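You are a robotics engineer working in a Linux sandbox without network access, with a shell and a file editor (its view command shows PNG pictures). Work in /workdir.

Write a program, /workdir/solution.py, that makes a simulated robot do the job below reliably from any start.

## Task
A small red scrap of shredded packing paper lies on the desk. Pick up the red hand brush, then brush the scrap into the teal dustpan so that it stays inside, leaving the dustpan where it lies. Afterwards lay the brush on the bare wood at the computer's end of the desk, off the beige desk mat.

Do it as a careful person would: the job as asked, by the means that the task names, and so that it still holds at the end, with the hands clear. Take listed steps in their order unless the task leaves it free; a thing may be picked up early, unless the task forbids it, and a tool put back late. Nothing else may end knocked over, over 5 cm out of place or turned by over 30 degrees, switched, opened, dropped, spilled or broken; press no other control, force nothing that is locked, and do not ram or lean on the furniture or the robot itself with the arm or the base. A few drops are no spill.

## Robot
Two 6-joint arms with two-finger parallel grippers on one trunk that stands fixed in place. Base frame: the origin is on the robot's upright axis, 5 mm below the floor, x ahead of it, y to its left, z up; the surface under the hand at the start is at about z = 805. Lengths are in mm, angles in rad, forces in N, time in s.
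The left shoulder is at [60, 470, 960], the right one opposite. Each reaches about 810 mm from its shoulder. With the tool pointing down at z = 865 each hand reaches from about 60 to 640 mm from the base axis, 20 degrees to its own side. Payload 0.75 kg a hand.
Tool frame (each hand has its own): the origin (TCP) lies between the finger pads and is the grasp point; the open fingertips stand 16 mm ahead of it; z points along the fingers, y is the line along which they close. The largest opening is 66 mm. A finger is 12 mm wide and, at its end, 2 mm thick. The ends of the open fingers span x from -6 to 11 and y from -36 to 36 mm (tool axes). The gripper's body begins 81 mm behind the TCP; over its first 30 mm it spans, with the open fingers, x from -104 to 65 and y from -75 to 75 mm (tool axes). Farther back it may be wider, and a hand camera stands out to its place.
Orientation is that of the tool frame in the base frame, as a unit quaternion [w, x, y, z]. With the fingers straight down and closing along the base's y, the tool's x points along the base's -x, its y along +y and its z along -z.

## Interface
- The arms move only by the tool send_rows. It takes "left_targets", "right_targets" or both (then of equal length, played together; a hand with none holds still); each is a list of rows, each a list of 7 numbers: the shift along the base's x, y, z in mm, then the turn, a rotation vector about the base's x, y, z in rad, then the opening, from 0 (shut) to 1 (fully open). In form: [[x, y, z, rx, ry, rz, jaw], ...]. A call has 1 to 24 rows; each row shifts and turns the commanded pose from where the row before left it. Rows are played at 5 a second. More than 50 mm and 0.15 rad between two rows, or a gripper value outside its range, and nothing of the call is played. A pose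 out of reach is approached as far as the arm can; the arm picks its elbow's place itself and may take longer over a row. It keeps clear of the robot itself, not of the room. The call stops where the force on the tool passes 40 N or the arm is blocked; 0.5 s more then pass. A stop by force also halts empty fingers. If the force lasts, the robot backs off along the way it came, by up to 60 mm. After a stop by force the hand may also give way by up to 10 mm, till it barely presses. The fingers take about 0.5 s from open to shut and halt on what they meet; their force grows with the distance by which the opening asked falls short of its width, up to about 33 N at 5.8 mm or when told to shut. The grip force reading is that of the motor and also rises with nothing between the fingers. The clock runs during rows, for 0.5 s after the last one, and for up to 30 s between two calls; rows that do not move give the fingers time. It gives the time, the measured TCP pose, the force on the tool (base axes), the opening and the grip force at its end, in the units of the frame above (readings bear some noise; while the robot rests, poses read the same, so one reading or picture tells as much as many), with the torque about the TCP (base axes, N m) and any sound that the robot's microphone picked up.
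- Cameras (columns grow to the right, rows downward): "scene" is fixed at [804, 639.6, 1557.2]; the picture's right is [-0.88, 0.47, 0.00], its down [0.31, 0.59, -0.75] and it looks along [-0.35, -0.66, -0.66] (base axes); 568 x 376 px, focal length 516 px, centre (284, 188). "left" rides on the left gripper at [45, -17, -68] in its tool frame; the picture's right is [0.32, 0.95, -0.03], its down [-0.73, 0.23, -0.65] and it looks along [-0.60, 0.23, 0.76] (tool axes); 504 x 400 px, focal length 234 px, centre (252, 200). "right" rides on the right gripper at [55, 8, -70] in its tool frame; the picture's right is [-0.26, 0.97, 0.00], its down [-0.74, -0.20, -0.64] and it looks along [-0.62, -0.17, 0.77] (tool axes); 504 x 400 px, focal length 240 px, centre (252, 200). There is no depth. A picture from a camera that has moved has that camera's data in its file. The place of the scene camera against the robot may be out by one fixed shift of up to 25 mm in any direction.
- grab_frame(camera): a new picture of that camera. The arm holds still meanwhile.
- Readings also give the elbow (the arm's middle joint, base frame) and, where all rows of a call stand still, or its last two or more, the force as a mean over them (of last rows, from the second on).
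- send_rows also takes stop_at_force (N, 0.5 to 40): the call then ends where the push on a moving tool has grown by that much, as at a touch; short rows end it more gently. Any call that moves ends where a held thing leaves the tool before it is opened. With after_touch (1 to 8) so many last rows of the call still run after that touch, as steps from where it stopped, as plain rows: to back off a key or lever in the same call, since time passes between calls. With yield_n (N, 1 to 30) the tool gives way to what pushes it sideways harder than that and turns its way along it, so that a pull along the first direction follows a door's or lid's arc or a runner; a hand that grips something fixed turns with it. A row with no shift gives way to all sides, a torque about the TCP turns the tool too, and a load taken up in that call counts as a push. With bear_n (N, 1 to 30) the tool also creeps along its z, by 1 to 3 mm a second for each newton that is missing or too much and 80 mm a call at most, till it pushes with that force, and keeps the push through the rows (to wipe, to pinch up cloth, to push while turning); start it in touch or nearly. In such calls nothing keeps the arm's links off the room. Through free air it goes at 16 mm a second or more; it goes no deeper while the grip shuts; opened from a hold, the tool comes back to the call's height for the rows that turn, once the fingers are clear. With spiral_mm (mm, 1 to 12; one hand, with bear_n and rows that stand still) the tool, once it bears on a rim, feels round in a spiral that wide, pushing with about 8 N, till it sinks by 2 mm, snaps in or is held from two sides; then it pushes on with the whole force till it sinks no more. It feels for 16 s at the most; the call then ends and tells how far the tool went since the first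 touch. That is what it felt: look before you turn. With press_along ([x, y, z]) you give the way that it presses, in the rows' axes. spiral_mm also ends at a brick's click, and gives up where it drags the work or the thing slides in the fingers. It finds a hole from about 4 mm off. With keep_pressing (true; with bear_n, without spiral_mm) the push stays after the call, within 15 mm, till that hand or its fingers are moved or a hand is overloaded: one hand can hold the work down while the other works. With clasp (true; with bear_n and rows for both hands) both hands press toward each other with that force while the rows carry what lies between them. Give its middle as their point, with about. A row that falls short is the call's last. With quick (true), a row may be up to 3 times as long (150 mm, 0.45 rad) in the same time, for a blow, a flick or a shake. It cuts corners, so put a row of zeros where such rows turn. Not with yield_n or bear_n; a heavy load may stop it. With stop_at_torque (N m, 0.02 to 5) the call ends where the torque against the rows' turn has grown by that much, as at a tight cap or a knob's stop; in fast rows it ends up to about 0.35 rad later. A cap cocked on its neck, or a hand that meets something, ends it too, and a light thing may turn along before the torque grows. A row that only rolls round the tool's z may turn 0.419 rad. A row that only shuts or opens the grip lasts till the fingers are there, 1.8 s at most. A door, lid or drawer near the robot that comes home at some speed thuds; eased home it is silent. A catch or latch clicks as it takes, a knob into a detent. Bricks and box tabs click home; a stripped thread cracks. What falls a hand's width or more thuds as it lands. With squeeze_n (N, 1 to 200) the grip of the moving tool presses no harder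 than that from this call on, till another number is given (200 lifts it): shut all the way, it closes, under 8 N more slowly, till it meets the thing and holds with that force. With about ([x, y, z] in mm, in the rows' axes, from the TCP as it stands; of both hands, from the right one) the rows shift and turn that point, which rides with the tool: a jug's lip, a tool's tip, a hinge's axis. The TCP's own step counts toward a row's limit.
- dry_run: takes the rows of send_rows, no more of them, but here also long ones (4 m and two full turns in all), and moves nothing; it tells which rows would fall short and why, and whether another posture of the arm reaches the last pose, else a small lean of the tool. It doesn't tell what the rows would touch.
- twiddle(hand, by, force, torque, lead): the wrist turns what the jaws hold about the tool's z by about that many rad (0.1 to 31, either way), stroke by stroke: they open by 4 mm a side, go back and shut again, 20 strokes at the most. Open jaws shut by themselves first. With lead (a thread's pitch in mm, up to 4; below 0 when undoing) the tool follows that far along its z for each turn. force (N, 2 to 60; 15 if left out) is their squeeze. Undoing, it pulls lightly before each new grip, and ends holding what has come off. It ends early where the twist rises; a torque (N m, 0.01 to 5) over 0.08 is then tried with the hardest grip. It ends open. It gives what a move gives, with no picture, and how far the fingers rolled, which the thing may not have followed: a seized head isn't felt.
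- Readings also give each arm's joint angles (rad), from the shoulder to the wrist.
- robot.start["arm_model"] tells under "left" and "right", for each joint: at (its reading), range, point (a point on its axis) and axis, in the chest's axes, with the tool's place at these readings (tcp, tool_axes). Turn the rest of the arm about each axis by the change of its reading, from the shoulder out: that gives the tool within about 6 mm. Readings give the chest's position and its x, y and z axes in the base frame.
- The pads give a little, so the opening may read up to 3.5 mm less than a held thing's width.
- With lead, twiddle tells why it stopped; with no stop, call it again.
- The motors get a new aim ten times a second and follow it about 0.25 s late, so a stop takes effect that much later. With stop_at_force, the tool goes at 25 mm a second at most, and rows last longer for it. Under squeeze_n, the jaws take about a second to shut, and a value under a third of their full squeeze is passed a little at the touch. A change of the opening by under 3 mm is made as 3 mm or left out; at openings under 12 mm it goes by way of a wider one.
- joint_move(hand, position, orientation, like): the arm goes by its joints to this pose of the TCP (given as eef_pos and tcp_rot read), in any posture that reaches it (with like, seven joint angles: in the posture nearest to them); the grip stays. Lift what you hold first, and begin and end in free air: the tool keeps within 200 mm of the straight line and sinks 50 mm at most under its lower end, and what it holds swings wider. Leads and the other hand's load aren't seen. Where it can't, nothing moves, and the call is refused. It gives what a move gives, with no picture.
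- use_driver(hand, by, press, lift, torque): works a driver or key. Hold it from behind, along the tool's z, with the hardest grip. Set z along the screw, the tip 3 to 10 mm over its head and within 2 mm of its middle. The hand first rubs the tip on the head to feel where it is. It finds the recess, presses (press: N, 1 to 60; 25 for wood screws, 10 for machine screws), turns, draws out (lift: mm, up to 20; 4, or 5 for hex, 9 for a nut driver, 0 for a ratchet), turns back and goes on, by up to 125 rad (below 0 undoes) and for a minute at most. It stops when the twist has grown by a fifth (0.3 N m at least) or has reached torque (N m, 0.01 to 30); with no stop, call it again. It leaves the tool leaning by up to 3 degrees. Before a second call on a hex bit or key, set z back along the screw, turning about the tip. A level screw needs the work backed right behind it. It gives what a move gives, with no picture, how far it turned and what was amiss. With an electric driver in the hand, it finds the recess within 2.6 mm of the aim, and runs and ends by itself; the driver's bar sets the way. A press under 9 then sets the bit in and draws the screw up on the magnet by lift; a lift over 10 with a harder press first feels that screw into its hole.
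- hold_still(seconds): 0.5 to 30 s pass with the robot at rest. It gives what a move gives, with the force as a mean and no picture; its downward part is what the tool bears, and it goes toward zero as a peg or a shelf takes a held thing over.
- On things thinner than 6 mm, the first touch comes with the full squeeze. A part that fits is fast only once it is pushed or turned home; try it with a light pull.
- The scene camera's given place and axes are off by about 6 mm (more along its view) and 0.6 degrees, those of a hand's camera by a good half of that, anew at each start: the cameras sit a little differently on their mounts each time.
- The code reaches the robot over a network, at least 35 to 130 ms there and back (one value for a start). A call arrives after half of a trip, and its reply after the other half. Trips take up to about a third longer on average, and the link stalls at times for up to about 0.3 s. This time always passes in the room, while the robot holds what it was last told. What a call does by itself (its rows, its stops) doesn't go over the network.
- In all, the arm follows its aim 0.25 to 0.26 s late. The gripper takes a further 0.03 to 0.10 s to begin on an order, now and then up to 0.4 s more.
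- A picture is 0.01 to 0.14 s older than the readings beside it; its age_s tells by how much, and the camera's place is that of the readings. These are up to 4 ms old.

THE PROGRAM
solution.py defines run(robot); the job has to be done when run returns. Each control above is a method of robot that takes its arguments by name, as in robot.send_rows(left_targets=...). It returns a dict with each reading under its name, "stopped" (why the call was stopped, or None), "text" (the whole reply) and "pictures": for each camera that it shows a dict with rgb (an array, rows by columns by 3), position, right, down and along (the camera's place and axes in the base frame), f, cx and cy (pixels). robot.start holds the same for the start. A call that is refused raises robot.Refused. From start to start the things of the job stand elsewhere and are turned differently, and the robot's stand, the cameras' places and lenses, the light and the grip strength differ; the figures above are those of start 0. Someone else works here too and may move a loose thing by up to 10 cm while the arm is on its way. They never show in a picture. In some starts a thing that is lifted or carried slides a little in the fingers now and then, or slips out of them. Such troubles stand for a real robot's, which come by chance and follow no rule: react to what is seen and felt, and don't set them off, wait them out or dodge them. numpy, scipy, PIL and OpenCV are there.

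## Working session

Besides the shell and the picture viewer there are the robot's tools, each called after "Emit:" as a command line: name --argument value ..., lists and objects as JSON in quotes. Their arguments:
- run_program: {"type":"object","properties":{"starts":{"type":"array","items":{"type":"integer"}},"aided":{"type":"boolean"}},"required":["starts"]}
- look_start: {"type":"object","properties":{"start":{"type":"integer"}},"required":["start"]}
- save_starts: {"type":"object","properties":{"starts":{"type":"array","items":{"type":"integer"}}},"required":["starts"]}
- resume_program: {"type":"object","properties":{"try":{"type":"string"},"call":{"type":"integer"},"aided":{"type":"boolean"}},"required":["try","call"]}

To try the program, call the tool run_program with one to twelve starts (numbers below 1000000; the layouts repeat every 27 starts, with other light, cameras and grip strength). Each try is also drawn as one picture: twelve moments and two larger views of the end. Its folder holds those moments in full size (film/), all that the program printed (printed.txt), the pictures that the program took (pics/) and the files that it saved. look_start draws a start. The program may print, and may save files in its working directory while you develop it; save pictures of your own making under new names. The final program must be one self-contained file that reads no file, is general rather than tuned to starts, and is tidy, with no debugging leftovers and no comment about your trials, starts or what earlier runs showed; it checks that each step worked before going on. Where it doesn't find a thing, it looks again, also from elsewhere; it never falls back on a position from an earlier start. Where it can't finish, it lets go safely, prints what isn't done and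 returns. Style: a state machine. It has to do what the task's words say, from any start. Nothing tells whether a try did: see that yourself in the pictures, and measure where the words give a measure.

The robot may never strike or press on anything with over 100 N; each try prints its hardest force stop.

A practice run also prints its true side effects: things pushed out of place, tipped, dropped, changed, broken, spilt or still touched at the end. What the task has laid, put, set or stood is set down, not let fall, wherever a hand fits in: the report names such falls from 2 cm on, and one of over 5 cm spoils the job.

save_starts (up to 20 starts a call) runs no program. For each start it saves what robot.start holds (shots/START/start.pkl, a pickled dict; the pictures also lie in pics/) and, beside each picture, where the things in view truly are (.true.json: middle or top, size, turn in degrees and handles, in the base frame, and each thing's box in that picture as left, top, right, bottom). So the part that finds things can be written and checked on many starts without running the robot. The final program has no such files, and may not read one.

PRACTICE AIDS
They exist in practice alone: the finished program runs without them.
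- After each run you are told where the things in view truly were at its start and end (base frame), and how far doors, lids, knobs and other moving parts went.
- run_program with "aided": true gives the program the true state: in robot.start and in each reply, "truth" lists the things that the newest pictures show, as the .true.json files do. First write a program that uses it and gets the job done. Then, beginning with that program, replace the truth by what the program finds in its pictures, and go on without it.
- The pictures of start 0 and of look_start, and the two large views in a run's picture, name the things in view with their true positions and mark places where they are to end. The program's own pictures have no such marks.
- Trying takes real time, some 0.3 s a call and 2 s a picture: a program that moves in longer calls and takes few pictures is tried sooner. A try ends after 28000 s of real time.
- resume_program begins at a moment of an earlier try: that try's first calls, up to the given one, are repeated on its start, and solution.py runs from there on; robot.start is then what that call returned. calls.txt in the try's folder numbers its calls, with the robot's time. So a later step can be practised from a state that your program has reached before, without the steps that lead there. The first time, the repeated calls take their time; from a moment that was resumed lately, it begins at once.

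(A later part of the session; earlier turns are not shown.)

Emit:
run_program --starts '[998,1003,1004,1005,1006,1007,1008,1009]'

```text
start 998: the program ran to its end; ended at 113 s after 69 calls; force stops 0; side effects: none; picture: runs/080_start998/film.png
truly, at the start (base frame, mm): hand brush middle [411.0, 207.0, 847.0], turned -90.0 degrees; paper shred middle [318.0, -135.0, 806.0], turned -120.0 degrees; dustpan top [480.0, -123.0, 810.0], turned 178.0 degrees; standing desk right end top [501.0, -53.0, 805.0], turned -90.0 degrees; computer glass door middle [497.0, -442.0, 930.0], turned to 0.0 degrees (shut 0.0, open 100.0); dustpan middle [518.0, -125.0, 837.0], turned 178.0 degrees; mouse middle [563.0, 328.0, 828.0], turned -102.0 degrees
truly, at the end (base frame, mm): hand brush middle [499.0, 75.0, 844.0], turned -1.0 degrees; paper shred middle [469.0, -145.0, 811.0], turned -86.0 degrees; dustpan top [480.0, -123.0, 811.0], turned 178.0 degrees; standing desk right end top [501.0, -53.0, 806.0], turned -90.0 degrees; dustpan middle [518.0, -125.0, 837.0], turned 178.0 degrees; keycap box middle [827.0, -49.0, 859.0], turned -97.0 degrees; mini radio tuning dial middle [801.0, 143.0, 1016.0], turned to 0.0 degrees (shut 0.0, open 270.0); mouse middle [563.0, 328.0, 828.0], turned -102.0 degrees; mini radio power button middle [809.0, 132.0, 982.0], slid to -0.0 (shut 0.0, open 2.0); computer glass door middle [497.0, -442.0, 930.0], turned to 0.0 degrees (shut 0.0, open 100.0); mini radio middle [841.0, 167.0, 1001.0], turned -90.0 degrees; toadstool figure middle [836.0, 167.0, 1105.0], turned -70.0 degrees; monitor power button middle [789.0, 247.0, 1017.0], slid to -0.0 (shut 0.0, open 2.0)
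truly, parts that move: computer glass door turns from 0 (shut) to 100 (open) degrees: 0 at the start, 0 to 0 on the way, 0 at the end; desk keyboard second control key slides from 0 (shut) to 4 (open) mm: -0 at the start, -0 to -0 on the way, -0 at the end; desk keyboard menu key slides from 0 (shut) to 4 (open) mm: -0 at the start, -0 to -0 on the way, -0 at the end; desk keyboard second shift key slides from 0 (shut) to 4 (open) mm: -0 at the start, -0 to -0 on the way, -0 at the end; desk keyboard enter key slides from 0 (shut) to 4 (open) mm: -0 at the start, -0 to -0 on the way, -0 at the end; desk keyboard backslash key slides from 0 (shut) to 4 (open) mm: -0 at the start, -0 to -0 on the way, -0 at the end; desk keyboard function key slides from 0 (shut) to 4 (open) mm: -0 at the start, -0 to -0 on the way, -0 at the end; desk keyboard backspace key slides from 0 (shut) to 4 (open) mm: -0 at the start, -0 to -0 on the way, -0 at the end

start 1003: the program ran to its end; ended at 126 s after 78 calls; force stops 0; side effects: none; picture: runs/080_start1003/film.png
truly, at the start (base frame, mm): hand brush middle [455.0, 198.0, 840.0], turned -88.0 degrees; paper shred middle [384.0, -47.0, 800.0], turned 165.0 degrees; dustpan top [560.0, -106.0, 803.0], turned -166.0 degrees; standing desk right end top [552.0, -60.0, 798.0], turned -88.0 degrees; desk up button middle [287.0, -113.0, 735.0], slid to -0.0 (shut 0.0, open 2.0); desk down button middle [288.0, -142.0, 735.0], slid to -0.0 (shut 0.0, open 2.0); desk sitting height button middle [289.0, -171.0, 735.0], slid to -0.0 (shut 0.0, open 2.0); desk standing height button middle [290.0, -200.0, 735.0], slid to -0.0 (shut 0.0, open 2.0); dustpan middle [597.0, -96.0, 830.0], turned -166.0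 degrees; computer glass door middle [560.0, -449.0, 923.0], turned to 0.0 degrees (shut 0.0, open 100.0)
truly, at the end (base frame, mm): hand brush middle [555.0, 89.0, 838.0], turned 3.0 degrees; paper shred middle [544.0, -133.0, 804.0], turned -170.0 degrees; dustpan top [560.0, -106.0, 804.0], turned -166.0 degrees; standing desk right end top [552.0, -60.0, 799.0], turned -88.0 degrees; dustpan middle [597.0, -96.0, 831.0], turned -166.0 degrees; computer glass door middle [560.0, -449.0, 923.0], turned to 0.0 degrees (shut 0.0, open 100.0); mouse middle [602.0, 324.0, 822.0], turned -100.0 degrees; mini radio tuning dial middle [846.0, 145.0, 1010.0], turned to 0.0 degrees (shut 0.0, open 270.0); mini radio power button middle [855.0, 135.0, 976.0], slid to -0.0 (shut 0.0, open 2.0); monitor power button middle [831.0, 249.0, 1010.0], slid to -0.0 (shut 0.0, open 2.0); keycap box middle [892.0, -34.0, 853.0], turned -84.0 degrees; desk keyboard second control key middle [588.0, 470.0, 828.0], slid to -0.0 (shut 0.0, open 4.0)
truly, parts that move: desk up button slides from 0 (shut) to 2 (open) mm: -0 at the start, -0 to -0 on the way, -0 at the end; desk down button slides from 0 (shut) to 2 (open) mm: -0 at the start, -0 to -0 on the way, -0 at the end; desk sitting height button slides from 0 (shut) to 2 (open) mm: -0 at the start, -0 to -0 on the way, -0 at the end; desk standing height button slides from 0 (shut) to 2 (open) mm: -0 at the start, -0 to -0 on the way, -0 at the end; computer glass door turns from 0 (shut) to 100 (open) degrees: 0 at the start, 0 to 0 on the way, 0 at the end; monitor power button slides from 0 (shut) to 2 (open) mm: -0 at the start, -0 to -0 on the way, -0 at the end; mini radio tuning dial turns from 0 (shut) to 270 (open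) degrees: 0 at the start, 0 to 0 on the way, 0 at the end; mini radio power button slides from 0 (shut) to 2 (open) mm: -0 at the start, -0 to -0 on the way, -0 at the end

start 1004: the program ran to its end; ended at 135 s after 79 calls; force stops 0; side effects: none; picture: runs/080_start1004/film.png
truly, at the start (base frame, mm): hand brush middle [386.0, 140.0, 849.0], turned -88.0 degrees; paper shred middle [275.0, 32.0, 809.0], turned 80.0 degrees; dustpan top [497.0, -163.0, 812.0], turned 179.0 degrees; standing desk right end top [484.0, -118.0, 807.0], turned -88.0 degrees; dustpan middle [535.0, -164.0, 839.0], turned 179.0 degrees; mouse middle [534.0, 265.0, 830.0], turned -100.0 degrees; mouse scroll wheel middle [562.0, 253.0, 837.0], turned to 0.0 degrees (shut 0.0, open 360.0); computer glass door middle [491.0, -508.0, 933.0], turned to 0.0 degrees (shut 0.0, open 100.0); monitor power button middle [763.0, 190.0, 1019.0], slid to -0.0 (shut 0.0, open 2.0); mini radio tuning dial middle [778.0, 86.0, 1018.0], turned to 0.0 degrees (shut 0.0, open 270.0)
truly, at the end (base frame, mm): hand brush middle [478.0, 27.0, 847.0], turned -1.0 degrees; paper shred middle [486.0, -187.0, 813.0], turned 30.0 degrees; dustpan top [497.0, -163.0, 813.0], turned 179.0 degrees; standing desk right end top [484.0, -118.0, 808.0], turned -88.0 degrees; dustpan middle [535.0, -164.0, 840.0], turned 179.0 degrees; mini radio tuning dial middle [778.0, 86.0, 1019.0], turned to 0.0 degrees (shut 0.0, open 270.0); mini radio power button middle [786.0, 75.0, 985.0], slid to -0.0 (shut 0.0, open 2.0); mouse middle [534.0, 265.0, 831.0], turned -100.0 degrees; keycap box middle [823.0, -100.0, 862.0], turned -88.0 degrees; mini radio middle [817.0, 111.0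, 1004.0], turned -88.0 degrees; monitor power button middle [763.0, 190.0, 1019.0], slid to -0.0 (shut 0.0, open 2.0); computer glass door middle [491.0, -508.0, 933.0], turned to 0.0 degrees (shut 0.0, open 100.0); spare keyboard middle [753.0, 240.0, 898.0], turned -88.0 degrees
truly, parts that move: mouse scroll wheel turns from 0 (shut) to 360 (open) degrees: 0 at the start, 0 to 0 on the way, -0 at the end; computer glass door turns from 0 (shut) to 100 (open) degrees: 0 at the start, 0 to 0 on the way, 0 at the end; monitor power button slides from 0 (shut) to 2 (open) mm: -0 at the start, -0 to -0 on the way, -0 at the end; mini radio tuning dial turns from 0 (shut) to 270 (open) degrees: 0 at the start, 0 to 0 on the way, 0 at the end; desk keyboard backspace key slides from 0 (shut) to 4 (open) mm: -0 at the start, -0 to -0 on the way, -0 at the end; desk keyboard second control key slides from 0 (shut) to 4 (open) mm: -0 at the start, -0 to -0 on the way, -0 at the end; desk keyboard second shift key slides from 0 (shut) to 4 (open) mm: -0 at the start, -0 to -0 on the way, -0 at the end; desk keyboard enter key slides from 0 (shut) to 4 (open) mm: -0 at the start, -0 to -0 on the way, -0 at the end

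start 1005: the program ran to its end; ended at 136 s after 79 calls; force stops 0; side effects: none; picture: runs/080_start1005/film.png
truly, at the start (base frame, mm): hand brush middle [412.0, 121.0, 843.0], turned -93.0 degrees; dustpan top [496.0, -184.0, 806.0], turned -179.0 degrees; standing desk right end top [487.0, -145.0, 801.0], turned -93.0 degrees; mouse middle [571.0, 232.0, 824.0], turned -105.0 degrees; dustpan middle [534.0, -184.0, 833.0], turned -179.0 degrees; mouse scroll wheel middle [598.0, 218.0, 831.0], turned to -0.0 degrees (shut 0.0, open 360.0); computer glass door middle [459.0, -533.0, 926.0], turned to 0.0 degrees (shut 0.0, open 100.0)
truly, at the end (base frame, mm): hand brush middle [500.0, 1.0, 840.0], turned -4.0 degrees; paper shred middle [482.0, -209.0, 807.0], turned 180.0 degrees; dustpan top [496.0, -184.0, 807.0], turned -179.0 degrees; standing desk right end top [487.0, -145.0, 802.0], turned -93.0 degrees; dustpan middle [534.0, -184.0, 833.0], turned -179.0 degrees; mini radio tuning dial middle [798.0, 33.0, 1013.0], turned to 0.0 degrees (shut 0.0, open 270.0); mini radio power button middle [805.0, 22.0, 979.0], slid to -0.0 (shut 0.0, open 2.0); keycap box middle [822.0, -150.0, 856.0], turned -96.0 degrees; mouse middle [571.0, 232.0, 825.0], turned -105.0 degrees; mouse scroll wheel middle [598.0, 218.0, 832.0], turned to -0.0 degrees (shut 0.0, open 360.0); mini radio middle [839.0, 55.0, 998.0], turned -93.0 degrees; toadstool figure middle [834.0, 55.0, 1101.0], turned -73.0 degrees; monitor power button middle [792.0, 138.0, 1013.0], slid to -0.0 (shut 0.0, open 2.0); spare keyboard middle [787.0, 188.0, 891.0], turned -93.0 degrees; computer glass door middle [459.0, -533.0, 926.0], turned to 0.0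 degrees (shut 0.0, open 100.0); desk keyboard second control key middle [570.0, 379.0, 831.0], slid to -0.0 (shut 0.0, open 4.0)
truly, parts that move: mouse scroll wheel turns from 0 (shut) to 360 (open) degrees: -0 at the start, -0 to -0 on the way, -0 at the end; computer glass door turns from 0 (shut) to 100 (open) degrees: 0 at the start, 0 to 0 on the way, 0 at the end; desk keyboard second control key slides from 0 (shut) to 4 (open) mm: -0 at the start, -0 to -0 on the way, -0 at the end; desk keyboard menu key slides from 0 (shut) to 4 (open) mm: -0 at the start, -0 to -0 on the way, -0 at the end; desk keyboard second shift key slides from 0 (shut) to 4 (open) mm: -0 at the start, -0 to -0 on the way, -0 at the end; desk keyboard enter key slides from 0 (shut) to 4 (open) mm: -0 at the start, -0 to -0 on the way, -0 at the end; desk keyboard backslash key slides from 0 (shut) to 4 (open) mm: -0 at the start, -0 to -0 on the way, -0 at the end; desk keyboard function key slides from 0 (shut) to 4 (open) mm: -0 at the start, -0 to -0 on the way, -0 at the end

start 1006: the program ran to its end; ended at 168 s after 92 calls; force stops 0; side effects: none; picture: runs/080_start1006/film.png
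truly, at the start (base frame, mm): hand brush middle [415.0, 287.0, 835.0], turned -83.0 degrees; paper shred middle [344.0, 23.0, 795.0], turned 141.0 degrees; dustpan top [565.0, 2.0, 799.0], turned -171.0 degrees; standing desk right end top [534.0, 39.0, 793.0], turned -83.0 degrees; desk down button middle [278.0, -65.0, 730.0], slid to -0.0 (shut 0.0, open 2.0); desk sitting height button middle [281.0, -94.0, 730.0], slid to -0.0 (shut 0.0, open 2.0); desk up button middle [274.0, -37.0, 730.0], slid to -0.0 (shut 0.0, open 2.0); desk standing height button middle [284.0, -123.0, 730.0], slid to -0.0 (shut 0.0, open 2.0); dustpan middle [603.0, 8.0, 825.0], turned -171.0 degrees; computer glass door middle [575.0, -348.0, 919.0], turned to 0.0 degrees (shut 0.0, open 100.0); mouse middle [552.0, 425.0, 816.0], turned -95.0 degrees; mouse scroll wheel middle [581.0, 415.0, 823.0], turned to -0.0 degrees (shut 0.0, open 360.0)
truly, at the end (base frame, mm): hand brush middle [491.0, 177.0, 833.0], turned 9.0 degrees; paper shred middle [564.0, -17.0, 799.0], turned -157.0 degrees; dustpan top [565.0, 2.0, 799.0], turned -171.0 degrees; standing desk right end top [534.0, 39.0, 794.0], turned -83.0 degrees; dustpan middle [603.0, 8.0, 826.0], turned -171.0 degrees; mouse middle [552.0, 425.0, 817.0], turned -95.0 degrees; mouse scroll wheel middle [581.0, 415.0, 824.0], turned to -0.0 degrees (shut 0.0, open 360.0); computer glass door middle [575.0, -348.0, 919.0], turned to 0.0 degrees (shut 0.0, open 100.0); mini radio tuning dial middle [810.0, 268.0, 1005.0], turned to 0.0 degrees (shut 0.0, open 270.0); mini radio power button middle [819.0, 258.0, 971.0], slid to -0.0 (shut 0.0, open 2.0)
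truly, parts that move: desk down button slides from 0 (shut) to 2 (open) mm: -0 at the start, -0 to -0 on the way, -0 at the end; desk sitting height button slides from 0 (shut) to 2 (open) mm: -0 at the start, -0 to -0 on the way, -0 at the end; desk up button slides from 0 (shut) to 2 (open) mm: -0 at the start, -0 to -0 on the way, -0 at the end; desk standing height button slides from 0 (shut) to 2 (open) mm: -0 at the start, -0 to -0 on the way, -0 at the end; computer glass door turns from 0 (shut) to 100 (open) degrees: 0 at the start, 0 to 0 on the way, 0 at the end; mouse scroll wheel turns from 0 (shut) to 360 (open) degrees: -0 at the start, -0 to -0 on the way, -0 at the end; monitor power button slides from 0 (shut) to 2 (open) mm: -0 at the start, -0 to -0 on the way, -0 at the end; desk keyboard backslash key slides from 0 (shut) to 4 (open) mm: -0 at the start, -0 to -0 on the way, -0 at the end

start 1007: the program ran to its end; ended at 113 s after 58 calls; force stops 0; side effects: none; picture: runs/080_start1007/film.png
truly, at the start (base frame, mm): hand brush middle [465.0, 195.0, 848.0], turned -87.0 degrees; paper shred middle [413.0, -109.0, 807.0], turned -151.0 degrees; dustpan top [602.0, -123.0, 811.0], turned 173.0 degrees; standing desk right end top [566.0, -61.0, 806.0], turned -87.0 degrees; desk standing height button middle [305.0, -205.0, 743.0], slid to -0.0 (shut 0.0, open 2.0); desk sitting height button middle [304.0, -176.0, 743.0], slid to -0.0 (shut 0.0, open 2.0); dustpan middle [639.0, -128.0, 837.0], turned 173.0 degrees; computer glass door middle [579.0, -450.0, 931.0], turned to 0.0 degrees (shut 0.0, open 100.0); mouse middle [611.0, 323.0, 829.0], turned -99.0 degrees
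truly, at the end (base frame, mm): hand brush middle [554.0, 85.0, 845.0], turned 3.0 degrees; paper shred middle [557.0, -98.0, 812.0], turned -90.0 degrees; dustpan top [604.0, -120.0, 811.0], turned 173.0 degrees; standing desk right end top [566.0, -61.0, 806.0], turned -87.0 degrees; dustpan middle [641.0, -125.0, 838.0], turned 173.0 degrees; mouse middle [611.0, 323.0, 829.0], turned -99.0 degrees; mini radio tuning dial middle [857.0, 148.0, 1017.0], turned to 0.0 degrees (shut 0.0, open 270.0); mini radio power button middle [866.0, 137.0, 983.0], slid to -0.0 (shut 0.0, open 2.0); keycap box middle [907.0, -31.0, 860.0], turned -86.0 degrees; computer glass door middle [579.0, -450.0, 931.0], turned to 0.0 degrees (shut 0.0, open 100.0); mini radio middle [896.0, 174.0, 1002.0], turned -87.0 degrees; toadstool figure middle [891.0, 173.0, 1106.0], turned -67.0 degrees; monitor power button middle [841.0, 251.0, 1018.0], slid to -0.0 (shut 0.0, open 2.0)
truly, parts that move: desk standing height button slides from 0 (shut) to 2 (open) mm: -0 at the start, -0 to -0 on the way, -0 at the end; desk sitting height button slides from 0 (shut) to 2 (open) mm: -0 at the start, -0 to -0 on the way, -0 at the end; computer glass door turns from 0 (shut) to 100 (open) degrees: 0 at the start, 0 to 0 on the way, 0 at the end; desk keyboard enter key slides from 0 (shut) to 4 (open) mm: -0 at the start, -0 to -0 on the way, -0 at the end; monitor power button slides from 0 (shut) to 2 (open) mm: -0 at the start, -0 to -0 on the way, -0 at the end; mini radio tuning dial turns from 0 (shut) to 270 (open) degrees: 0 at the start, 0 to 0 on the way, 0 at the end; desk keyboard second control key slides from 0 (shut) to 4 (open) mm: -0 at the start, -0 to -0 on the way, -0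 at the end; desk keyboard menu key slides from 0 (shut) to 4 (open) mm: -0 at the start, -0 to -0 on the way, -0 at the end

start 1008: the program ran to its end; ended at 129 s after 75 calls; force stops 0; side effects: none; picture: runs/080_start1008/film.png
truly, at the start (base frame, mm): hand brush middle [435.0, 225.0, 847.0], turned -89.0 degrees; paper shred middle [338.0, -97.0, 807.0], turned 121.0 degrees; dustpan top [541.0, -85.0, 810.0], turned -171.0 degrees; standing desk right end top [527.0, -35.0, 805.0], turned -89.0 degrees; dustpan middle [578.0, -79.0, 837.0], turned -171.0 degrees; computer glass door middle [527.0, -424.0, 930.0], turned to 0.0 degrees (shut 0.0, open 100.0); mouse middle [585.0, 347.0, 828.0], turned -101.0 degrees
truly, at the end (base frame, mm): hand brush middle [495.0, 105.0, 844.0], turned 3.0 degrees; paper shred middle [525.0, -125.0, 811.0], turned 101.0 degrees; dustpan top [541.0, -85.0, 811.0], turned -171.0 degrees; standing desk right end top [527.0, -35.0, 806.0], turned -89.0 degrees; dustpan middle [578.0, -79.0, 837.0], turned -171.0 degrees; mouse middle [585.0, 347.0, 829.0], turned -101.0 degrees; computer glass door middle [527.0, -424.0, 930.0], turned to 0.0 degrees (shut 0.0, open 100.0); mini radio tuning dial middle [825.0, 164.0, 1017.0], turned to 0.0 degrees (shut 0.0, open 270.0); mini radio power button middle [834.0, 153.0, 983.0], slid to -0.0 (shut 0.0, open 2.0); keycap box middle [863.0, -22.0, 860.0], turned -89.0 degrees
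truly, parts that move: computer glass door turns from 0 (shut) to 100 (open) degrees: 0 at the start, 0 to 0 on the way, 0 at the end; monitor power button slides from 0 (shut) to 2 (open) mm: -0 at the start, -0 to -0 on the way, -0 at the end; mini radio tuning dial turns from 0 (shut) to 270 (open) degrees: 0 at the start, 0 to 0 on the way, 0 at the end; mouse scroll wheel turns from 0 (shut) to 360 (open) degrees: 0 at the start, 0 to 0 on the way, -0 at the end; desk keyboard second control key slides from 0 (shut) to 4 (open) mm: -0 at the start, -0 to -0 on the way, -0 at the end; desk keyboard menu key slides from 0 (shut) to 4 (open) mm: -0 at the start, -0 to -0 on the way, -0 at the end; desk keyboard second shift key slides from 0 (shut) to 4 (open) mm: -0 at the start, -0 to -0 on the way, -0 at the end; desk keyboard enter key slides from 0 (shut) to 4 (open) mm: -0 at the start, -0 to -0 on the way, -0 at the end

start 1009: the program ran to its end; ended at 121 s after 76 calls; force stops 0; side effects: none; picture: runs/080_start1009/film.png
truly, at the start (base frame, mm): hand brush middle [460.0, 175.0, 841.0], turned -86.0 degrees; paper shred middle [427.0, 36.0, 801.0], turned -113.0 degrees; dustpan top [589.0, -111.0, 805.0], turned 177.0 degrees; standing desk right end top [569.0, -79.0, 800.0], turned -86.0 degrees; desk up button middle [305.0, -143.0, 737.0], slid to -0.0 (shut 0.0, open 2.0); desk standing height button middle [312.0, -230.0, 737.0], slid to -0.0 (shut 0.0, open 2.0); dustpan middle [627.0, -113.0, 831.0], turned 177.0 degrees; computer glass door middle [592.0, -467.0, 925.0], turned to 0.0 degrees (shut 0.0, open 100.0)
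truly, at the end (base frame, mm): hand brush middle [396.0, -83.0, 839.0], turned -94.0 degrees; paper shred middle [575.0, -130.0, 805.0], turned -155.0 degrees; dustpan top [589.0, -111.0, 805.0], turned 177.0 degrees; standing desk right end top [569.0, -79.0, 800.0], turned -86.0 degrees; dustpan middle [627.0, -113.0, 832.0], turned 177.0 degrees; computer glass door middle [592.0, -467.0, 925.0], turned to 0.0 degrees (shut 0.0, open 100.0); mouse middle [602.0, 306.0, 823.0], turned -98.0 degrees; mouse scroll wheel middle [631.0, 295.0, 830.0], turned to 0.0 degrees (shut 0.0, open 360.0)
truly, parts that move: desk up button slides from 0 (shut) to 2 (open) mm: -0 at the start, -0 to -0 on the way, -0 at the end; desk standing height button slides from 0 (shut) to 2 (open) mm: -0 at the start, -0 to -0 on the way, -0 at the end; computer glass door turns from 0 (shut) to 100 (open) degrees: 0 at the start, 0 to 0 on the way, 0 at the end; mouse scroll wheel turns from 0 (shut) to 360 (open) degrees: -0 at the start, -0 to -0 on the way, 0 at the end; monitor power button slides from 0 (shut) to 2 (open) mm: -0 at the start, -0 to -0 on the way, -0 at the end; mini radio tuning dial turns from 0 (shut) to 270 (open) degrees: 0 at the start, 0 to 0 on the way, 0 at the end; desk keyboard backspace key slides from 0 (shut) to 4 (open) mm: -0 at the start, -0 to -0 on the way, -0 at the end; mini radio power button slides from 0 (shut) to 2 (open) mm: -0 at the start, -0 to -0 on the way, -0 at the end
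```

```bash
cd /workdir; cp solution.py dev/final_080.py; cp -r src dev/src_080; cat > dev/chk.py <<'EOF'
import numpy as np,sys
d=lambda a:np.array([np.cos(np.radians(a)),np.sin(np.radians(a))])
for l in sys.stdin:
    n,bx,by,ba,sx,sy,px,py,pa,dx,dy,da=map(float,l.split())
    s=np.array([sx-px,sy-py]);e=[np.array([bx-dx,by-dy])+k*139*d(ba)+j*17*d(ba+90) for k in(-1,1) for j in(-1,1)]
    print(int(n),'scrap depth %.0f across %.0f'%(133.5-s@d(pa),s@d(pa-90)),'| brush to mat %.0f, to front edge %.0f'%(220-max(p@d(da+180) for p in e),262+min(p@d(da+90) for p in e)))
EOF
python dev/chk.py <<'EOF'
998 499 75 -1 469 -145 480 -123 178 501 -53 -90
1003 555 89 3 544 -133 560 -106 -166 552 -60 -88
1004 478 27 -1 486 -187 497 -163 179 484 -118 -88
1005 500 1 -4 482 -209 496 -184 -179 487 -145 -93
1006 491 177 9 564 -17 565 2 -171 534 39 -83
1007 554 85 3 557 -98 604 -120 173 566 -61 -87
1008 495 105 3 525 -125 541 -85 -171 527 -35 -89
1009 396 -83 -94 575 -130 589 -111 177 569 -79 -86
EOF
```

```text
998 scrap depth 123 across -22 | brush to mat 73, to front edge 121
1003 scrap depth 111 across -22 | brush to mat 52, to front edge 131
1004 scrap depth 123 across -24 | brush to mat 51, to front edge 121
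1005 scrap depth 119 across -25 | brush to mat 54, to front edge 128
1006 scrap depth 130 across -19 | brush to mat 56, to front edge 97
1007 scrap depth 84 across 16 | brush to mat 57, to front edge 119
1008 scrap depth 111 across -37 | brush to mat 58, to front edge 93
1009 scrap depth 121 across -20 | brush to mat 72, to front edge 53
```

Emit:
run_program --starts '[1012,1015,1018,1010,1011,1021,1013,1014,1016,1017,1019,1020]'

```text
start 1012: the program ran to its end; ended at 655 s after 266 calls; force stops 0; side effects: none; picture: runs/081_start1012/film.png
truly, at the start (base frame, mm): hand brush middle [449.0, 126.0, 832.0], turned -95.0 degrees; paper shred middle [325.0, -43.0, 792.0], turned -66.0 degrees; dustpan top [543.0, -228.0, 795.0], turned -10.0 degrees; standing desk right end top [517.0, -142.0, 790.0], turned -95.0 degrees; dustpan middle [506.0, -221.0, 822.0], turned -10.0 degrees; mouse middle [610.0, 233.0, 813.0], turned -107.0 degrees; computer glass door middle [481.0, -529.0, 916.0], turned to 0.0 degrees (shut 0.0, open 100.0)
truly, at the end (base frame, mm): hand brush middle [523.0, -17.0, 831.0], turned -7.0 degrees; paper shred middle [588.0, -238.0, 798.0], turned -158.0 degrees; dustpan top [545.0, -231.0, 797.0], turned -12.0 degrees; standing desk right end top [517.0, -142.0, 792.0], turned -95.0 degrees; dustpan middle [508.0, -223.0, 824.0], turned -12.0 degrees; mini radio tuning dial middle [833.0, 29.0, 1003.0], turned to 0.0 degrees (shut 0.0, open 270.0); mini radio power button middle [840.0, 17.0, 969.0], slid to -0.0 (shut 0.0, open 2.0); keycap box middle [853.0, -154.0, 846.0], turned -92.0 degrees; mouse middle [610.0, 233.0, 815.0], turned -107.0 degrees; computer glass door middle [481.0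, -529.0, 916.0], turned to 0.0 degrees (shut 0.0, open 100.0); mini radio middle [874.0, 49.0, 988.0], turned -95.0 degrees; toadstool figure middle [869.0, 50.0, 1091.0], turned -75.0 degrees; monitor power button middle [829.0, 133.0, 1004.0], slid to -0.0 (shut 0.0, open 2.0)
truly, parts that move: computer glass door turns from 0 (shut) to 100 (open) degrees: 0 at the start, 0 to 0 on the way, 0 at the end; desk keyboard backspace key slides from 0 (shut) to 4 (open) mm: -0 at the start, -0 to -0 on the way, -0 at the end; desk keyboard second alt key slides from 0 (shut) to 4 (open) mm: -0 at the start, -0 to -0 on the way, -0 at the end; mini radio tuning dial turns from 0 (shut) to 270 (open) degrees: 0 at the start, 0 to 0 on the way, 0 at the end; desk keyboard comma key slides from 0 (shut) to 4 (open) mm: -0 at the start, -0 to -0 on the way, -0 at the end; desk keyboard second control key slides from 0 (shut) to 4 (open) mm: -0 at the start, -0 to -0 on the way, -0 at the end; desk keyboard menu key slides from 0 (shut) to 4 (open) mm: -0 at the start, -0 to -0 on the way, -0 at the end; desk keyboard second shift key slides from 0 (shut) to 4 (open) mm: -0 at the start, -0 to -0 on the way, -0 at the end

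start 1015: the program ran to its end; ended at 266 s after 136 calls; force stops 0; side effects: none; picture: runs/081_start1015/film.png
truly, at the start (base frame, mm): hand brush middle [416.0, 133.0, 847.0], turned -93.0 degrees; paper shred middle [329.0, 21.0, 807.0], turned 57.0 degrees; dustpan top [541.0, -218.0, 811.0], turned 0.0 degrees; standing desk right end top [493.0, -132.0, 806.0], turned -93.0 degrees; dustpan middle [503.0, -218.0, 837.0], turned 0.0 degrees; computer glass door middle [469.0, -520.0, 931.0], turned to 0.0 degrees (shut 0.0, open 100.0); mouse middle [573.0, 246.0, 829.0], turned -105.0 degrees; desk keyboard second shift key middle [590.0, 407.0, 835.0], slid to -0.0 (shut 0.0, open 4.0)
truly, at the end (base frame, mm): hand brush middle [479.0, -14.0, 845.0], turned -1.0 degrees; paper shred middle [578.0, -145.0, 812.0], turned 8.0 degrees; dustpan top [539.0, -220.0, 811.0], turned -2.0 degrees; standing desk right end top [493.0, -132.0, 806.0], turned -93.0 degrees; dustpan middle [501.0, -219.0, 838.0], turned -2.0 degrees; mini radio tuning dial middle [802.0, 49.0, 1017.0], turned to 0.0 degrees (shut 0.0, open 270.0); mini radio power button middle [810.0, 38.0, 983.0], slid to -0.0 (shut 0.0, open 2.0); keycap box middle [830.0, -138.0, 860.0], turned -85.0 degrees; mouse middle [573.0, 246.0, 829.0], turned -105.0 degrees; mini radio middle [843.0, 71.0, 1002.0], turned -93.0 degrees; toadstool figure middle [838.0, 71.0, 1105.0], turned -73.0 degrees; monitor power button middle [796.0, 154.0, 1018.0], slid to -0.0 (shut 0.0, open 2.0); computer glass door middle [469.0, -520.0, 931.0], turned to 0.0 degrees (shut 0.0, open 100.0); spare keyboard middle [790.0, 204.0, 896.0], turned -93.0 degrees
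truly, parts that move: computer glass door turns from 0 (shut) to 100 (open) degrees: 0 at the start, 0 to 0 on the way, 0 at the end; desk keyboard second shift key slides from 0 (shut) to 4 (open) mm: -0 at the start, -0 to -0 on the way, -0 at the end; desk keyboard enter key slides from 0 (shut) to 4 (open) mm: -0 at the start, -0 to -0 on the way, -0 at the end; monitor power button slides from 0 (shut) to 2 (open) mm: -0 at the start, -0 to -0 on the way, -0 at the end; mini radio tuning dial turns from 0 (shut) to 270 (open) degrees: 0 at the start, 0 to 0 on the way, 0 at the end; desk keyboard open-bracket key slides from 0 (shut) to 4 (open) mm: -0 at the start, -0 to -0 on the way, -0 at the end; desk keyboard p key slides from 0 (shut) to 4 (open) mm: -0 at the start, -0 to -0 on the way, -0 at the end; desk keyboard second control key slides from 0 (shut) to 4 (open) mm: -0 at the start, -0 to -0 on the way, -0 at the end

start 1018: the program ran to its end; ended at 641 s after 260 calls; force stops 0; side effects: none; picture: runs/081_start1018/film.png
truly, at the start (base frame, mm): hand brush middle [418.0, 144.0, 839.0], turned -95.0 degrees; paper shred middle [282.0, -150.0, 799.0], turned -43.0 degrees; dustpan top [494.0, -204.0, 802.0], turned -2.0 degrees; standing desk right end top [485.0, -123.0, 797.0], turned -95.0 degrees; dustpan middle [456.0, -203.0, 829.0], turned -2.0 degrees; computer glass door middle [447.0, -511.0, 922.0], turned to 0.0 degrees (shut 0.0, open 100.0); mouse middle [580.0, 251.0, 820.0], turned -107.0 degrees
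truly, at the end (base frame, mm): 
truly, parts that move: computer glass door turns from 0 (shut) to 100 (open) degrees: 0 at the start, 0 to 0 on the way, 0 at the end; desk keyboard second control key slides from 0 (shut) to 4 (open) mm: -0 at the start, -0 to -0 on the way, -0 at the end; desk keyboard menu key slides from 0 (shut) to 4 (open) mm: -0 at the start, -0 to -0 on the way, -0 at the end; desk keyboard second shift key slides from 0 (shut) to 4 (open) mm: -0 at the start, -0 to -0 on the way, -0 at the end; mini radio tuning dial turns from 0 (shut) to 270 (open) degrees: 0 at the start, 0 to 0 on the way, 0 at the end; desk keyboard slash key slides from 0 (shut) to 4 (open) mm: -0 at the start, -0 to -0 on the way, -0 at the end; mini radio power button slides from 0 (shut) to 2 (open) mm: -0 at the start, -0 to -0 on the way, -0 at the end; desk keyboard semicolon key slides from 0 (shut) to 4 (open) mm: -0 at the start, -0 to -0 on the way, -0 at the end

start 1010: the program ran to its end; ended at 470 s after 175 calls; force stops 0; side effects: none; picture: runs/081_start1010/film.png
truly, at the start (base frame, mm): hand brush middle [450.0, 162.0, 840.0], turned -95.0 degrees; paper shred middle [380.0, -189.0, 800.0], turned 37.0 degrees; dustpan top [532.0, -151.0, 804.0], turned 95.0 degrees; standing desk right end top [517.0, -106.0, 798.0], turned -95.0 degrees; computer glass door middle [478.0, -493.0, 924.0], turned to 0.0 degrees (shut 0.0, open 100.0); dustpan middle [535.0, -189.0, 830.0], turned 95.0 degrees
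truly, at the end (base frame, mm): hand brush middle [324.0, -83.0, 838.0], turned -93.0 degrees; paper shred middle [539.0, -79.0, 805.0], turned -168.0 degrees; dustpan top [533.0, -127.0, 804.0], turned 106.0 degrees; standing desk right end top [517.0, -106.0, 799.0], turned -95.0 degrees; dustpan middle [543.0, -163.0, 831.0], turned 106.0 degrees; computer glass door middle [478.0, -493.0, 924.0], turned to 0.0 degrees (shut 0.0, open 100.0)
truly, parts that move: computer glass door turns from 0 (shut) to 100 (open) degrees: 0 at the start, 0 to 0 on the way, 0 at the end; desk keyboard backspace key slides from 0 (shut) to 4 (open) mm: -0 at the start, -0 to -0 on the way, -0 at the end; mini radio tuning dial turns from 0 (shut) to 270 (open) degrees: 0 at the start, 0 to 0 on the way, 0 at the end; mouse scroll wheel turns from 0 (shut) to 360 (open) degrees: -0 at the start, -0 to -0 on the way, -0 at the end; desk keyboard backslash key slides from 0 (shut) to 4 (open) mm: -0 at the start, -0 to -0 on the way, -0 at the end; desk keyboard second control key slides from 0 (shut) to 4 (open) mm: -0 at the start, -0 to -0 on the way, -0 at the end; desk keyboard menu key slides from 0 (shut) to 4 (open) mm: -0 at the start, -0 to -0 on the way, -0 at the end; desk keyboard second shift key slides from 0 (shut) to 4 (open) mm: -0 at the start, -0 to -0 on the way, -0 at the end

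start 1011: the program ran to its end; ended at 210 s after 77 calls; force stops 0; side effects: none; picture: runs/081_start1011/film.png
truly, at the start (base frame, mm): hand brush middle [467.0, 182.0, 835.0], turned -92.0 degrees; paper shred middle [362.0, -52.0, 795.0], turned -23.0 degrees; dustpan top [561.0, -115.0, 798.0], turned 100.0 degrees; standing desk right end top [548.0, -82.0, 793.0], turned -92.0 degrees; computer glass door middle [531.0, -471.0, 919.0], turned to 0.0 degrees (shut 0.0, open 100.0); dustpan middle [568.0, -152.0, 825.0], turned 100.0 degrees; mouse middle [622.0, 298.0, 816.0], turned -104.0 degrees
truly, at the end (base frame, mm): hand brush middle [356.0, -68.0, 832.0], turned -91.0 degrees; paper shred middle [565.0, -62.0, 799.0], turned 7.0 degrees; dustpan top [560.0, -116.0, 799.0], turned 101.0 degrees; standing desk right end top [548.0, -82.0, 794.0], turned -92.0 degrees; dustpan middle [567.0, -153.0, 825.0], turned 101.0 degrees; computer glass door middle [531.0, -471.0, 919.0], turned to 0.0 degrees (shut 0.0, open 100.0); mouse middle [622.0, 298.0, 817.0], turned -104.0 degrees
truly, parts that move: computer glass door turns from 0 (shut) to 100 (open) degrees: 0 at the start, 0 to 0 on the way, 0 at the end; monitor power button slides from 0 (shut) to 2 (open) mm: -0 at the start, -0 to -0 on the way, -0 at the end; mini radio tuning dial turns from 0 (shut) to 270 (open) degrees: 0 at the start, 0 to 0 on the way, 0 at the end; desk keyboard second alt key slides from 0 (shut) to 4 (open) mm: -0 at the start, -0 to -0 on the way, -0 at the end; mouse scroll wheel turns from 0 (shut) to 360 (open) degrees: 0 at the start, 0 to 0 on the way, -0 at the end; desk keyboard second control key slides from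 0 (shut) to 4 (open) mm: -0 at the start, -0 to -0 on the way, -0 at the end; desk keyboard second shift key slides from 0 (shut) to 4 (open) mm: -0 at the start, -0 to -0 on the way, -0 at the end; desk keyboard enter key slides from 0 (shut) to 4 (open) mm: -0 at the start, -0 to -0 on the way, -0 at the end

start 1021: the program ran to its end; ended at 225 s after 85 calls; force stops 0; side effects: none; picture: runs/081_start1021/film.png
truly, at the start (base frame, mm): hand brush middle [434.0, 158.0, 836.0], turned -91.0 degrees; paper shred middle [335.0, -135.0, 796.0], turned -175.0 degrees; dustpan top [498.0, -128.0, 799.0], turned 102.0 degrees; standing desk right end top [518.0, -105.0, 794.0], turned -91.0 degrees; dustpan middle [505.0, -165.0, 826.0], turned 102.0 degrees; computer glass door middle [505.0, -494.0, 919.0], turned to 0.0 degrees (shut 0.0, open 100.0); mouse middle [589.0, 275.0, 817.0], turned -103.0 degrees
truly, at the end (base frame, mm): hand brush middle [313.0, -100.0, 834.0], turned -90.0 degrees; paper shred middle [503.0, -88.0, 801.0], turned -178.0 degrees; dustpan top [499.0, -127.0, 800.0], turned 102.0 degrees; standing desk right end top [518.0, -105.0, 795.0], turned -91.0 degrees; dustpan middle [506.0, -164.0, 827.0], turned 102.0 degrees; computer glass door middle [505.0, -494.0, 919.0], turned to 0.0 degrees (shut 0.0, open 100.0); mouse middle [589.0, 275.0, 818.0], turned -103.0 degrees; mouse scroll wheel middle [616.0, 262.0, 825.0], turned to 0.0 degrees (shut 0.0, open 360.0)
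truly, parts that move: computer glass door turns from 0 (shut) to 100 (open) degrees: 0 at the start, 0 to 0 on the way, 0 at the end; desk keyboard second control key slides from 0 (shut) to 4 (open) mm: -0 at the start, -0 to -0 on the way, -0 at the end; desk keyboard menu key slides from 0 (shut) to 4 (open) mm: -0 at the start, -0 to -0 on the way, -0 at the end; desk keyboard second shift key slides from 0 (shut) to 4 (open) mm: -0 at the start, -0 to -0 on the way, -0 at the end; desk keyboard enter key slides from 0 (shut) to 4 (open) mm: -0 at the start, -0 to -0 on the way, -0 at the end; desk keyboard backslash key slides from 0 (shut) to 4 (open) mm: -0 at the start, -0 to -0 on the way, -0 at the end; desk keyboard function key slides from 0 (shut) to 4 (open) mm: -0 at the start, -0 to -0 on the way, -0 at the end; mini radio tuning dial turns from 0 (shut) to 270 (open) degrees: 0 at the start, 0 to 0 on the way, 0 at the end

start 1013: the program ran to its end; ended at 120 s after 66 calls; force stops 0; side effects: none; picture: runs/081_start1013/film.png
truly, at the start (base frame, mm): hand brush middle [438.0, 182.0, 833.0], turned -91.0 degrees; paper shred middle [334.0, -159.0, 793.0], turned -13.0 degrees; dustpan top [566.0, -127.0, 797.0], turned 160.0 degrees; standing desk right end top [522.0, -80.0, 792.0], turned -91.0 degrees; mouse middle [592.0, 300.0, 815.0], turned -103.0 degrees; dustpan middle [602.0, -140.0, 823.0], turned 160.0 degrees; computer glass door middle [510.0, -469.0, 917.0], turned to 0.0 degrees (shut 0.0, open 100.0)
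truly, at the end (base frame, mm): hand brush middle [363.0, -72.0, 831.0], turned -105.0 degrees; paper shred middle [546.0, -152.0, 798.0], turned 13.0 degrees; dustpan top [566.0, -127.0, 797.0], turned 160.0 degrees; standing desk right end top [522.0, -80.0, 792.0], turned -91.0 degrees; dustpan middle [602.0, -140.0, 824.0], turned 160.0 degrees; computer glass door middle [510.0, -469.0, 917.0], turned to 0.0 degrees (shut 0.0, open 100.0); mouse middle [592.0, 300.0, 815.0], turned -103.0 degrees; mini radio tuning dial middle [826.0, 109.0, 1003.0], turned to 0.0 degrees (shut 0.0, open 270.0)
truly, parts that move: computer glass door turns from 0 (shut) to 100 (open) degrees: 0 at the start, 0 to 0 on the way, 0 at the end; desk keyboard second control key slides from 0 (shut) to 4 (open) mm: -0 at the start, -0 to -0 on the way, -0 at the end; desk keyboard menu key slides from 0 (shut) to 4 (open) mm: -0 at the start, -0 to -0 on the way, -0 at the end; desk keyboard second shift key slides from 0 (shut) to 4 (open) mm: -0 at the start, -0 to -0 on the way, -0 at the end; desk keyboard enter key slides from 0 (shut) to 4 (open) mm: -0 at the start, -0 to -0 on the way, -0 at the end; desk keyboard backslash key slides from 0 (shut) to 4 (open) mm: -0 at the start, -0 to -0 on the way, -0 at the end; desk keyboard backspace key slides from 0 (shut) to 4 (open) mm: -0 at the start, -0 to -0 on the way, -0 at the end; desk keyboard close-bracket key slides from 0 (shut) to 4 (open) mm: -0 at the start, -0 to -0 on the way, -0 at the end

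start 1014: the program ran to its end; ended at 120 s after 70 calls; force stops 0; side effects: none; picture: runs/081_start1014/film.png
truly, at the start (base frame, mm): hand brush middle [417.0, 192.0, 839.0], turned -83.0 degrees; paper shred middle [354.0, -172.0, 799.0], turned -19.0 degrees; dustpan top [522.0, -122.0, 803.0], turned -173.0 degrees; standing desk right end top [536.0, -57.0, 798.0], turned -83.0 degrees; dustpan middle [560.0, -118.0, 829.0], turned -173.0 degrees; computer glass door middle [576.0, -444.0, 923.0], turned to 0.0 degrees (shut 0.0, open 100.0); mouse middle [554.0, 329.0, 821.0], turned -95.0 degrees
truly, at the end (base frame, mm): hand brush middle [499.0, 71.0, 837.0], turned 6.0 degrees; paper shred middle [522.0, -155.0, 803.0], turned -126.0 degrees; dustpan top [525.0, -121.0, 803.0], turned -173.0 degrees; standing desk right end top [536.0, -57.0, 798.0], turned -83.0 degrees; dustpan middle [563.0, -116.0, 830.0], turned -173.0 degrees; mouse middle [554.0, 329.0, 821.0], turned -95.0 degrees; mini radio tuning dial middle [812.0, 172.0, 1009.0], turned to 0.0 degrees (shut 0.0, open 270.0); mini radio power button middle [821.0, 162.0, 975.0], slid to -0.0 (shut 0.0, open 2.0); keycap box middle [869.0, -8.0, 852.0], turned -90.0 degrees; computer glass door middle [576.0, -444.0, 923.0], turned to 0.0 degrees (shut 0.0, open 100.0); mini radio middle [849.0, 201.0, 994.0], turned -83.0 degrees; monitor power button middle [788.0, 274.0, 1010.0], slid to -0.0 (shut 0.0, open 2.0); toadstool figure middle [844.0, 200.0, 1098.0], turned -63.0 degrees
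truly, parts that move: computer glass door turns from 0 (shut) to 100 (open) degrees: 0 at the start, 0 to 0 on the way, 0 at the end; desk keyboard second control key slides from 0 (shut) to 4 (open) mm: -0 at the start, -0 to -0 on the way, -0 at the end; desk keyboard second shift key slides from 0 (shut) to 4 (open) mm: -0 at the start, -0 to -0 on the way, -0 at the end; desk keyboard enter key slides from 0 (shut) to 4 (open) mm: -0 at the start, -0 to -0 on the way, -0 at the end; desk keyboard backslash key slides from 0 (shut) to 4 (open) mm: -0 at the start, -0 to -0 on the way, -0 at the end; mini radio tuning dial turns from 0 (shut) to 270 (open) degrees: 0 at the start, 0 to 0 on the way, 0 at the end; desk keyboard backspace key slides from 0 (shut) to 4 (open) mm: -0 at the start, -0 to -0 on the way, -0 at the end; mini radio power button slides from 0 (shut) to 2 (open) mm: -0 at the start, -0 to -0 on the way, -0 at the end

start 1016: the program ran to its end; ended at 140 s after 76 calls; force stops 0; side effects: none; picture: runs/081_start1016/film.png
truly, at the start (base frame, mm): hand brush middle [466.0, 203.0, 845.0], turned -92.0 degrees; paper shred middle [391.0, 21.0, 804.0], turned -96.0 degrees; dustpan top [564.0, -108.0, 808.0], turned 166.0 degrees; standing desk right end top [545.0, -61.0, 803.0], turned -92.0 degrees; desk sitting height button middle [274.0, -153.0, 740.0], slid to -0.0 (shut 0.0, open 2.0); desk standing height button middle [273.0, -182.0, 740.0], slid to -0.0 (shut 0.0, open 2.0); desk down button middle [275.0, -124.0, 740.0], slid to -0.0 (shut 0.0, open 2.0); desk up button middle [276.0, -95.0, 740.0], slid to -0.0 (shut 0.0, open 2.0); dustpan middle [601.0, -117.0, 835.0], turned 166.0 degrees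; computer glass door middle [525.0, -449.0, 928.0], turned to 0.0 degrees (shut 0.0, open 100.0)
truly, at the end (base frame, mm): hand brush middle [379.0, -38.0, 842.0], turned -105.0 degrees; paper shred middle [541.0, -120.0, 809.0], turned -99.0 degrees; dustpan top [564.0, -108.0, 808.0], turned 166.0 degrees; standing desk right end top [545.0, -61.0, 803.0], turned -92.0 degrees; dustpan middle [601.0, -117.0, 835.0], turned 166.0 degrees; computer glass door middle [525.0, -449.0, 928.0], turned to 0.0 degrees (shut 0.0, open 100.0); mouse middle [622.0, 318.0, 826.0], turned -104.0 degrees; mouse scroll wheel middle [649.0, 304.0, 833.0], turned to 0.0 degrees (shut 0.0, open 360.0)
truly, parts that move: desk sitting height button slides from 0 (shut) to 2 (open) mm: -0 at the start, -0 to -0 on the way, -0 at the end; desk standing height button slides from 0 (shut) to 2 (open) mm: -0 at the start, -0 to -0 on the way, -0 at the end; desk down button slides from 0 (shut) to 2 (open) mm: -0 at the start, -0 to -0 on the way, -0 at the end; desk up button slides from 0 (shut) to 2 (open) mm: -0 at the start, -0 to -0 on the way, -0 at the end; computer glass door turns from 0 (shut) to 100 (open) degrees: 0 at the start, 0 to 0 on the way, 0 at the end; mouse scroll wheel turns from 0 (shut) to 360 (open) degrees: 0 at the start, 0 to 0 on the way, 0 at the end; monitor power button slides from 0 (shut) to 2 (open) mm: -0 at the start, -0 to -0 on the way, -0 at the end; mini radio tuning dial turns from 0 (shut) to 270 (open) degrees: 0 at the start, 0 to 0 on the way, 0 at the end

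start 1017: the program ran to its end; ended at 110 s after 67 calls; force stops 0; side effects: none; picture: runs/081_start1017/film.png
truly, at the start (base frame, mm): hand brush middle [392.0, 261.0, 832.0], turned -85.0 degrees; paper shred middle [377.0, -82.0, 792.0], turned -127.0 degrees; dustpan top [533.0, -37.0, 795.0], turned -161.0 degrees; standing desk right end top [504.0, 9.0, 790.0], turned -85.0 degrees; desk standing height button middle [249.0, -145.0, 727.0], slid to -0.0 (shut 0.0, open 2.0); dustpan middle [568.0, -25.0, 822.0], turned -161.0 degrees; computer glass door middle [533.0, -379.0, 915.0], turned to 0.0 degrees (shut 0.0, open 100.0); mouse middle [532.0, 395.0, 813.0], turned -97.0 degrees
truly, at the end (base frame, mm): hand brush middle [468.0, 149.0, 829.0], turned 6.0 degrees; paper shred middle [491.0, -41.0, 796.0], turned -79.0 degrees; dustpan top [533.0, -37.0, 796.0], turned -161.0 degrees; standing desk right end top [504.0, 9.0, 791.0], turned -85.0 degrees; dustpan middle [568.0, -25.0, 822.0], turned -161.0 degrees; mouse middle [532.0, 395.0, 814.0], turned -97.0 degrees; mini radio tuning dial middle [786.0, 230.0, 1002.0], turned to 0.0 degrees (shut 0.0, open 270.0); mini radio power button middle [795.0, 220.0, 968.0], slid to -0.0 (shut 0.0, open 2.0); computer glass door middle [533.0, -379.0, 915.0], turned to 0.0 degrees (shut 0.0, open 100.0); keycap box middle [837.0, 45.0, 845.0], turned -75.0 degrees
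truly, parts that move: desk standing height button slides from 0 (shut) to 2 (open) mm: -0 at the start, -0 to -0 on the way, -0 at the end; computer glass door turns from 0 (shut) to 100 (open) degrees: 0 at the start, 0 to 0 on the way, 0 at the end; monitor power button slides from 0 (shut) to 2 (open) mm: -0 at the start, -0 to -0 on the way, -0 at the end; mini radio tuning dial turns from 0 (shut) to 270 (open) degrees: 0 at the start, 0 to 0 on the way, 0 at the end; desk keyboard menu key slides from 0 (shut) to 4 (open) mm: -0 at the start, -0 to -0 on the way, -0 at the end; mini radio power button slides from 0 (shut) to 2 (open) mm: -0 at the start, -0 to -0 on the way, -0 at the end; desk keyboard function key slides from 0 (shut) to 4 (open) mm: -0 at the start, -0 to -0 on the way, -0 at the end; desk keyboard second alt key slides from 0 (shut) to 4 (open) mm: -0 at the start, -0 to -0 on the way, -0 at the end

start 1019: the program ran to its end; ended at 139 s after 76 calls; force stops 0; side effects: none; picture: runs/081_start1019/film.png
truly, at the start (base frame, mm): hand brush middle [463.0, 200.0, 842.0], turned -89.0 degrees; paper shred middle [349.0, -14.0, 801.0], turned 175.0 degrees; dustpan top [534.0, -111.0, 805.0], turned 180.0 degrees; standing desk right end top [560.0, -58.0, 800.0], turned -89.0 degrees; desk sitting height button middle [295.0, -168.0, 737.0], slid to -0.0 (shut 0.0, open 2.0); desk down button middle [294.0, -139.0, 737.0], slid to -0.0 (shut 0.0, open 2.0); desk standing height button middle [296.0, -197.0, 737.0], slid to -0.0 (shut 0.0, open 2.0); desk up button middle [294.0, -110.0, 737.0], slid to -0.0 (shut 0.0, open 2.0); dustpan middle [572.0, -112.0, 832.0], turned 180.0 degrees; computer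 glass door middle [565.0, -448.0, 925.0], turned to 0.0 degrees (shut 0.0, open 100.0)
truly, at the end (base frame, mm): hand brush middle [535.0, 79.0, 839.0], turned 0.0 degrees; paper shred middle [523.0, -135.0, 806.0], turned -150.0 degrees; dustpan top [534.0, -111.0, 805.0], turned 180.0 degrees; standing desk right end top [560.0, -58.0, 800.0], turned -89.0 degrees; dustpan middle [572.0, -112.0, 832.0], turned 180.0 degrees; mouse middle [611.0, 325.0, 823.0], turned -101.0 degrees; keycap box middle [887.0, -38.0, 854.0], turned -82.0 degrees; mini radio tuning dial middle [855.0, 145.0, 1011.0], turned to 0.0 degrees (shut 0.0, open 270.0); mini radio power button middle [863.0, 134.0, 977.0], slid to -0.0 (shut 0.0, open 2.0); computer glass door middle [565.0, -448.0, 925.0], turned to 0.0 degrees (shut 0.0, open 100.0); mini radio middle [894.0, 170.0, 996.0], turned -89.0 degrees; toadstool figure middle [889.0, 170.0, 1100.0], turned -69.0 degrees; monitor power button middle [840.0, 249.0, 1012.0], slid to -0.0 (shut 0.0, open 2.0)
truly, parts that move: desk sitting height button slides from 0 (shut) to 2 (open) mm: -0 at the start, -0 to -0 on the way, -0 at the end; desk down button slides from 0 (shut) to 2 (open) mm: -0 at the start, -0 to -0 on the way, -0 at the end; desk standing height button slides from 0 (shut) to 2 (open) mm: -0 at the start, -0 to -0 on the way, -0 at the end; desk up button slides from 0 (shut) to 2 (open) mm: -0 at the start, -0 to -0 on the way, -0 at the end; computer glass door turns from 0 (shut) to 100 (open) degrees: 0 at the start, 0 to 0 on the way, 0 at the end; monitor power button slides from 0 (shut) to 2 (open) mm: -0 at the start, -0 to -0 on the way, -0 at the end; mini radio tuning dial turns from 0 (shut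) to 270 (open) degrees: 0 at the start, 0 to 0 on the way, 0 at the end; desk keyboard function key slides from 0 (shut) to 4 (open) mm: -0 at the start, -0 to -0 on the way, -0 at the end

start 1020: the program ran to its end; ended at 145 s after 76 calls; force stops 0; side effects: none; picture: runs/081_start1020/film.png
truly, at the start (base frame, mm): hand brush middle [448.0, 173.0, 841.0], turned -88.0 degrees; paper shred middle [324.0, -22.0, 801.0], turned -139.0 degrees; dustpan top [533.0, -164.0, 805.0], turned 169.0 degrees; dustpan middle [570.0, -171.0, 831.0], turned 169.0 degrees; computer glass door middle [559.0, -473.0, 925.0], turned to 0.0 degrees (shut 0.0, open 100.0); mouse middle [594.0, 300.0, 822.0], turned -100.0 degrees
truly, at the end (base frame, mm): hand brush middle [528.0, 54.0, 839.0], turned 0.0 degrees; paper shred middle [510.0, -178.0, 805.0], turned -95.0 degrees; dustpan top [533.0, -164.0, 805.0], turned 169.0 degrees; standing desk right end top [548.0, -84.0, 800.0], turned -88.0 degrees; dustpan middle [570.0, -171.0, 832.0], turned 169.0 degrees; computer glass door middle [559.0, -473.0, 925.0], turned to 0.0 degrees (shut 0.0, open 100.0); mouse middle [594.0, 300.0, 823.0], turned -100.0 degrees; mini radio tuning dial middle [840.0, 124.0, 1011.0], turned to 0.0 degrees (shut 0.0, open 270.0); mini radio power button middle [849.0, 113.0, 977.0], slid to -0.0 (shut 0.0, open 2.0); monitor power button middle [824.0, 227.0, 1012.0], slid to -0.0 (shut 0.0, open 2.0)
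truly, parts that move: computer glass door turns from 0 (shut) to 100 (open) degrees: 0 at the start, 0 to 0 on the way, 0 at the end; monitor power button slides from 0 (shut) to 2 (open) mm: -0 at the start, -0 to -0 on the way, -0 at the end; mini radio tuning dial turns from 0 (shut) to 270 (open) degrees: 0 at the start, 0 to 0 on the way, 0 at the end; desk keyboard backspace key slides from 0 (shut) to 4 (open) mm: -0 at the start, -0 to -0 on the way, -0 at the end; desk keyboard second alt key slides from 0 (shut) to 4 (open) mm: -0 at the start, -0 to -0 on the way, -0 at the end; desk keyboard second control key slides from 0 (shut) to 4 (open) mm: -0 at the start, -0 to -0 on the way, -0 at the end; desk keyboard menu key slides from 0 (shut) to 4 (open) mm: -0 at the start, -0 to -0 on the way, -0 at the end; desk keyboard second shift key slides from 0 (shut) to 4 (open) mm: -0 at the start, -0 to -0 on the way, -0 at the end
```

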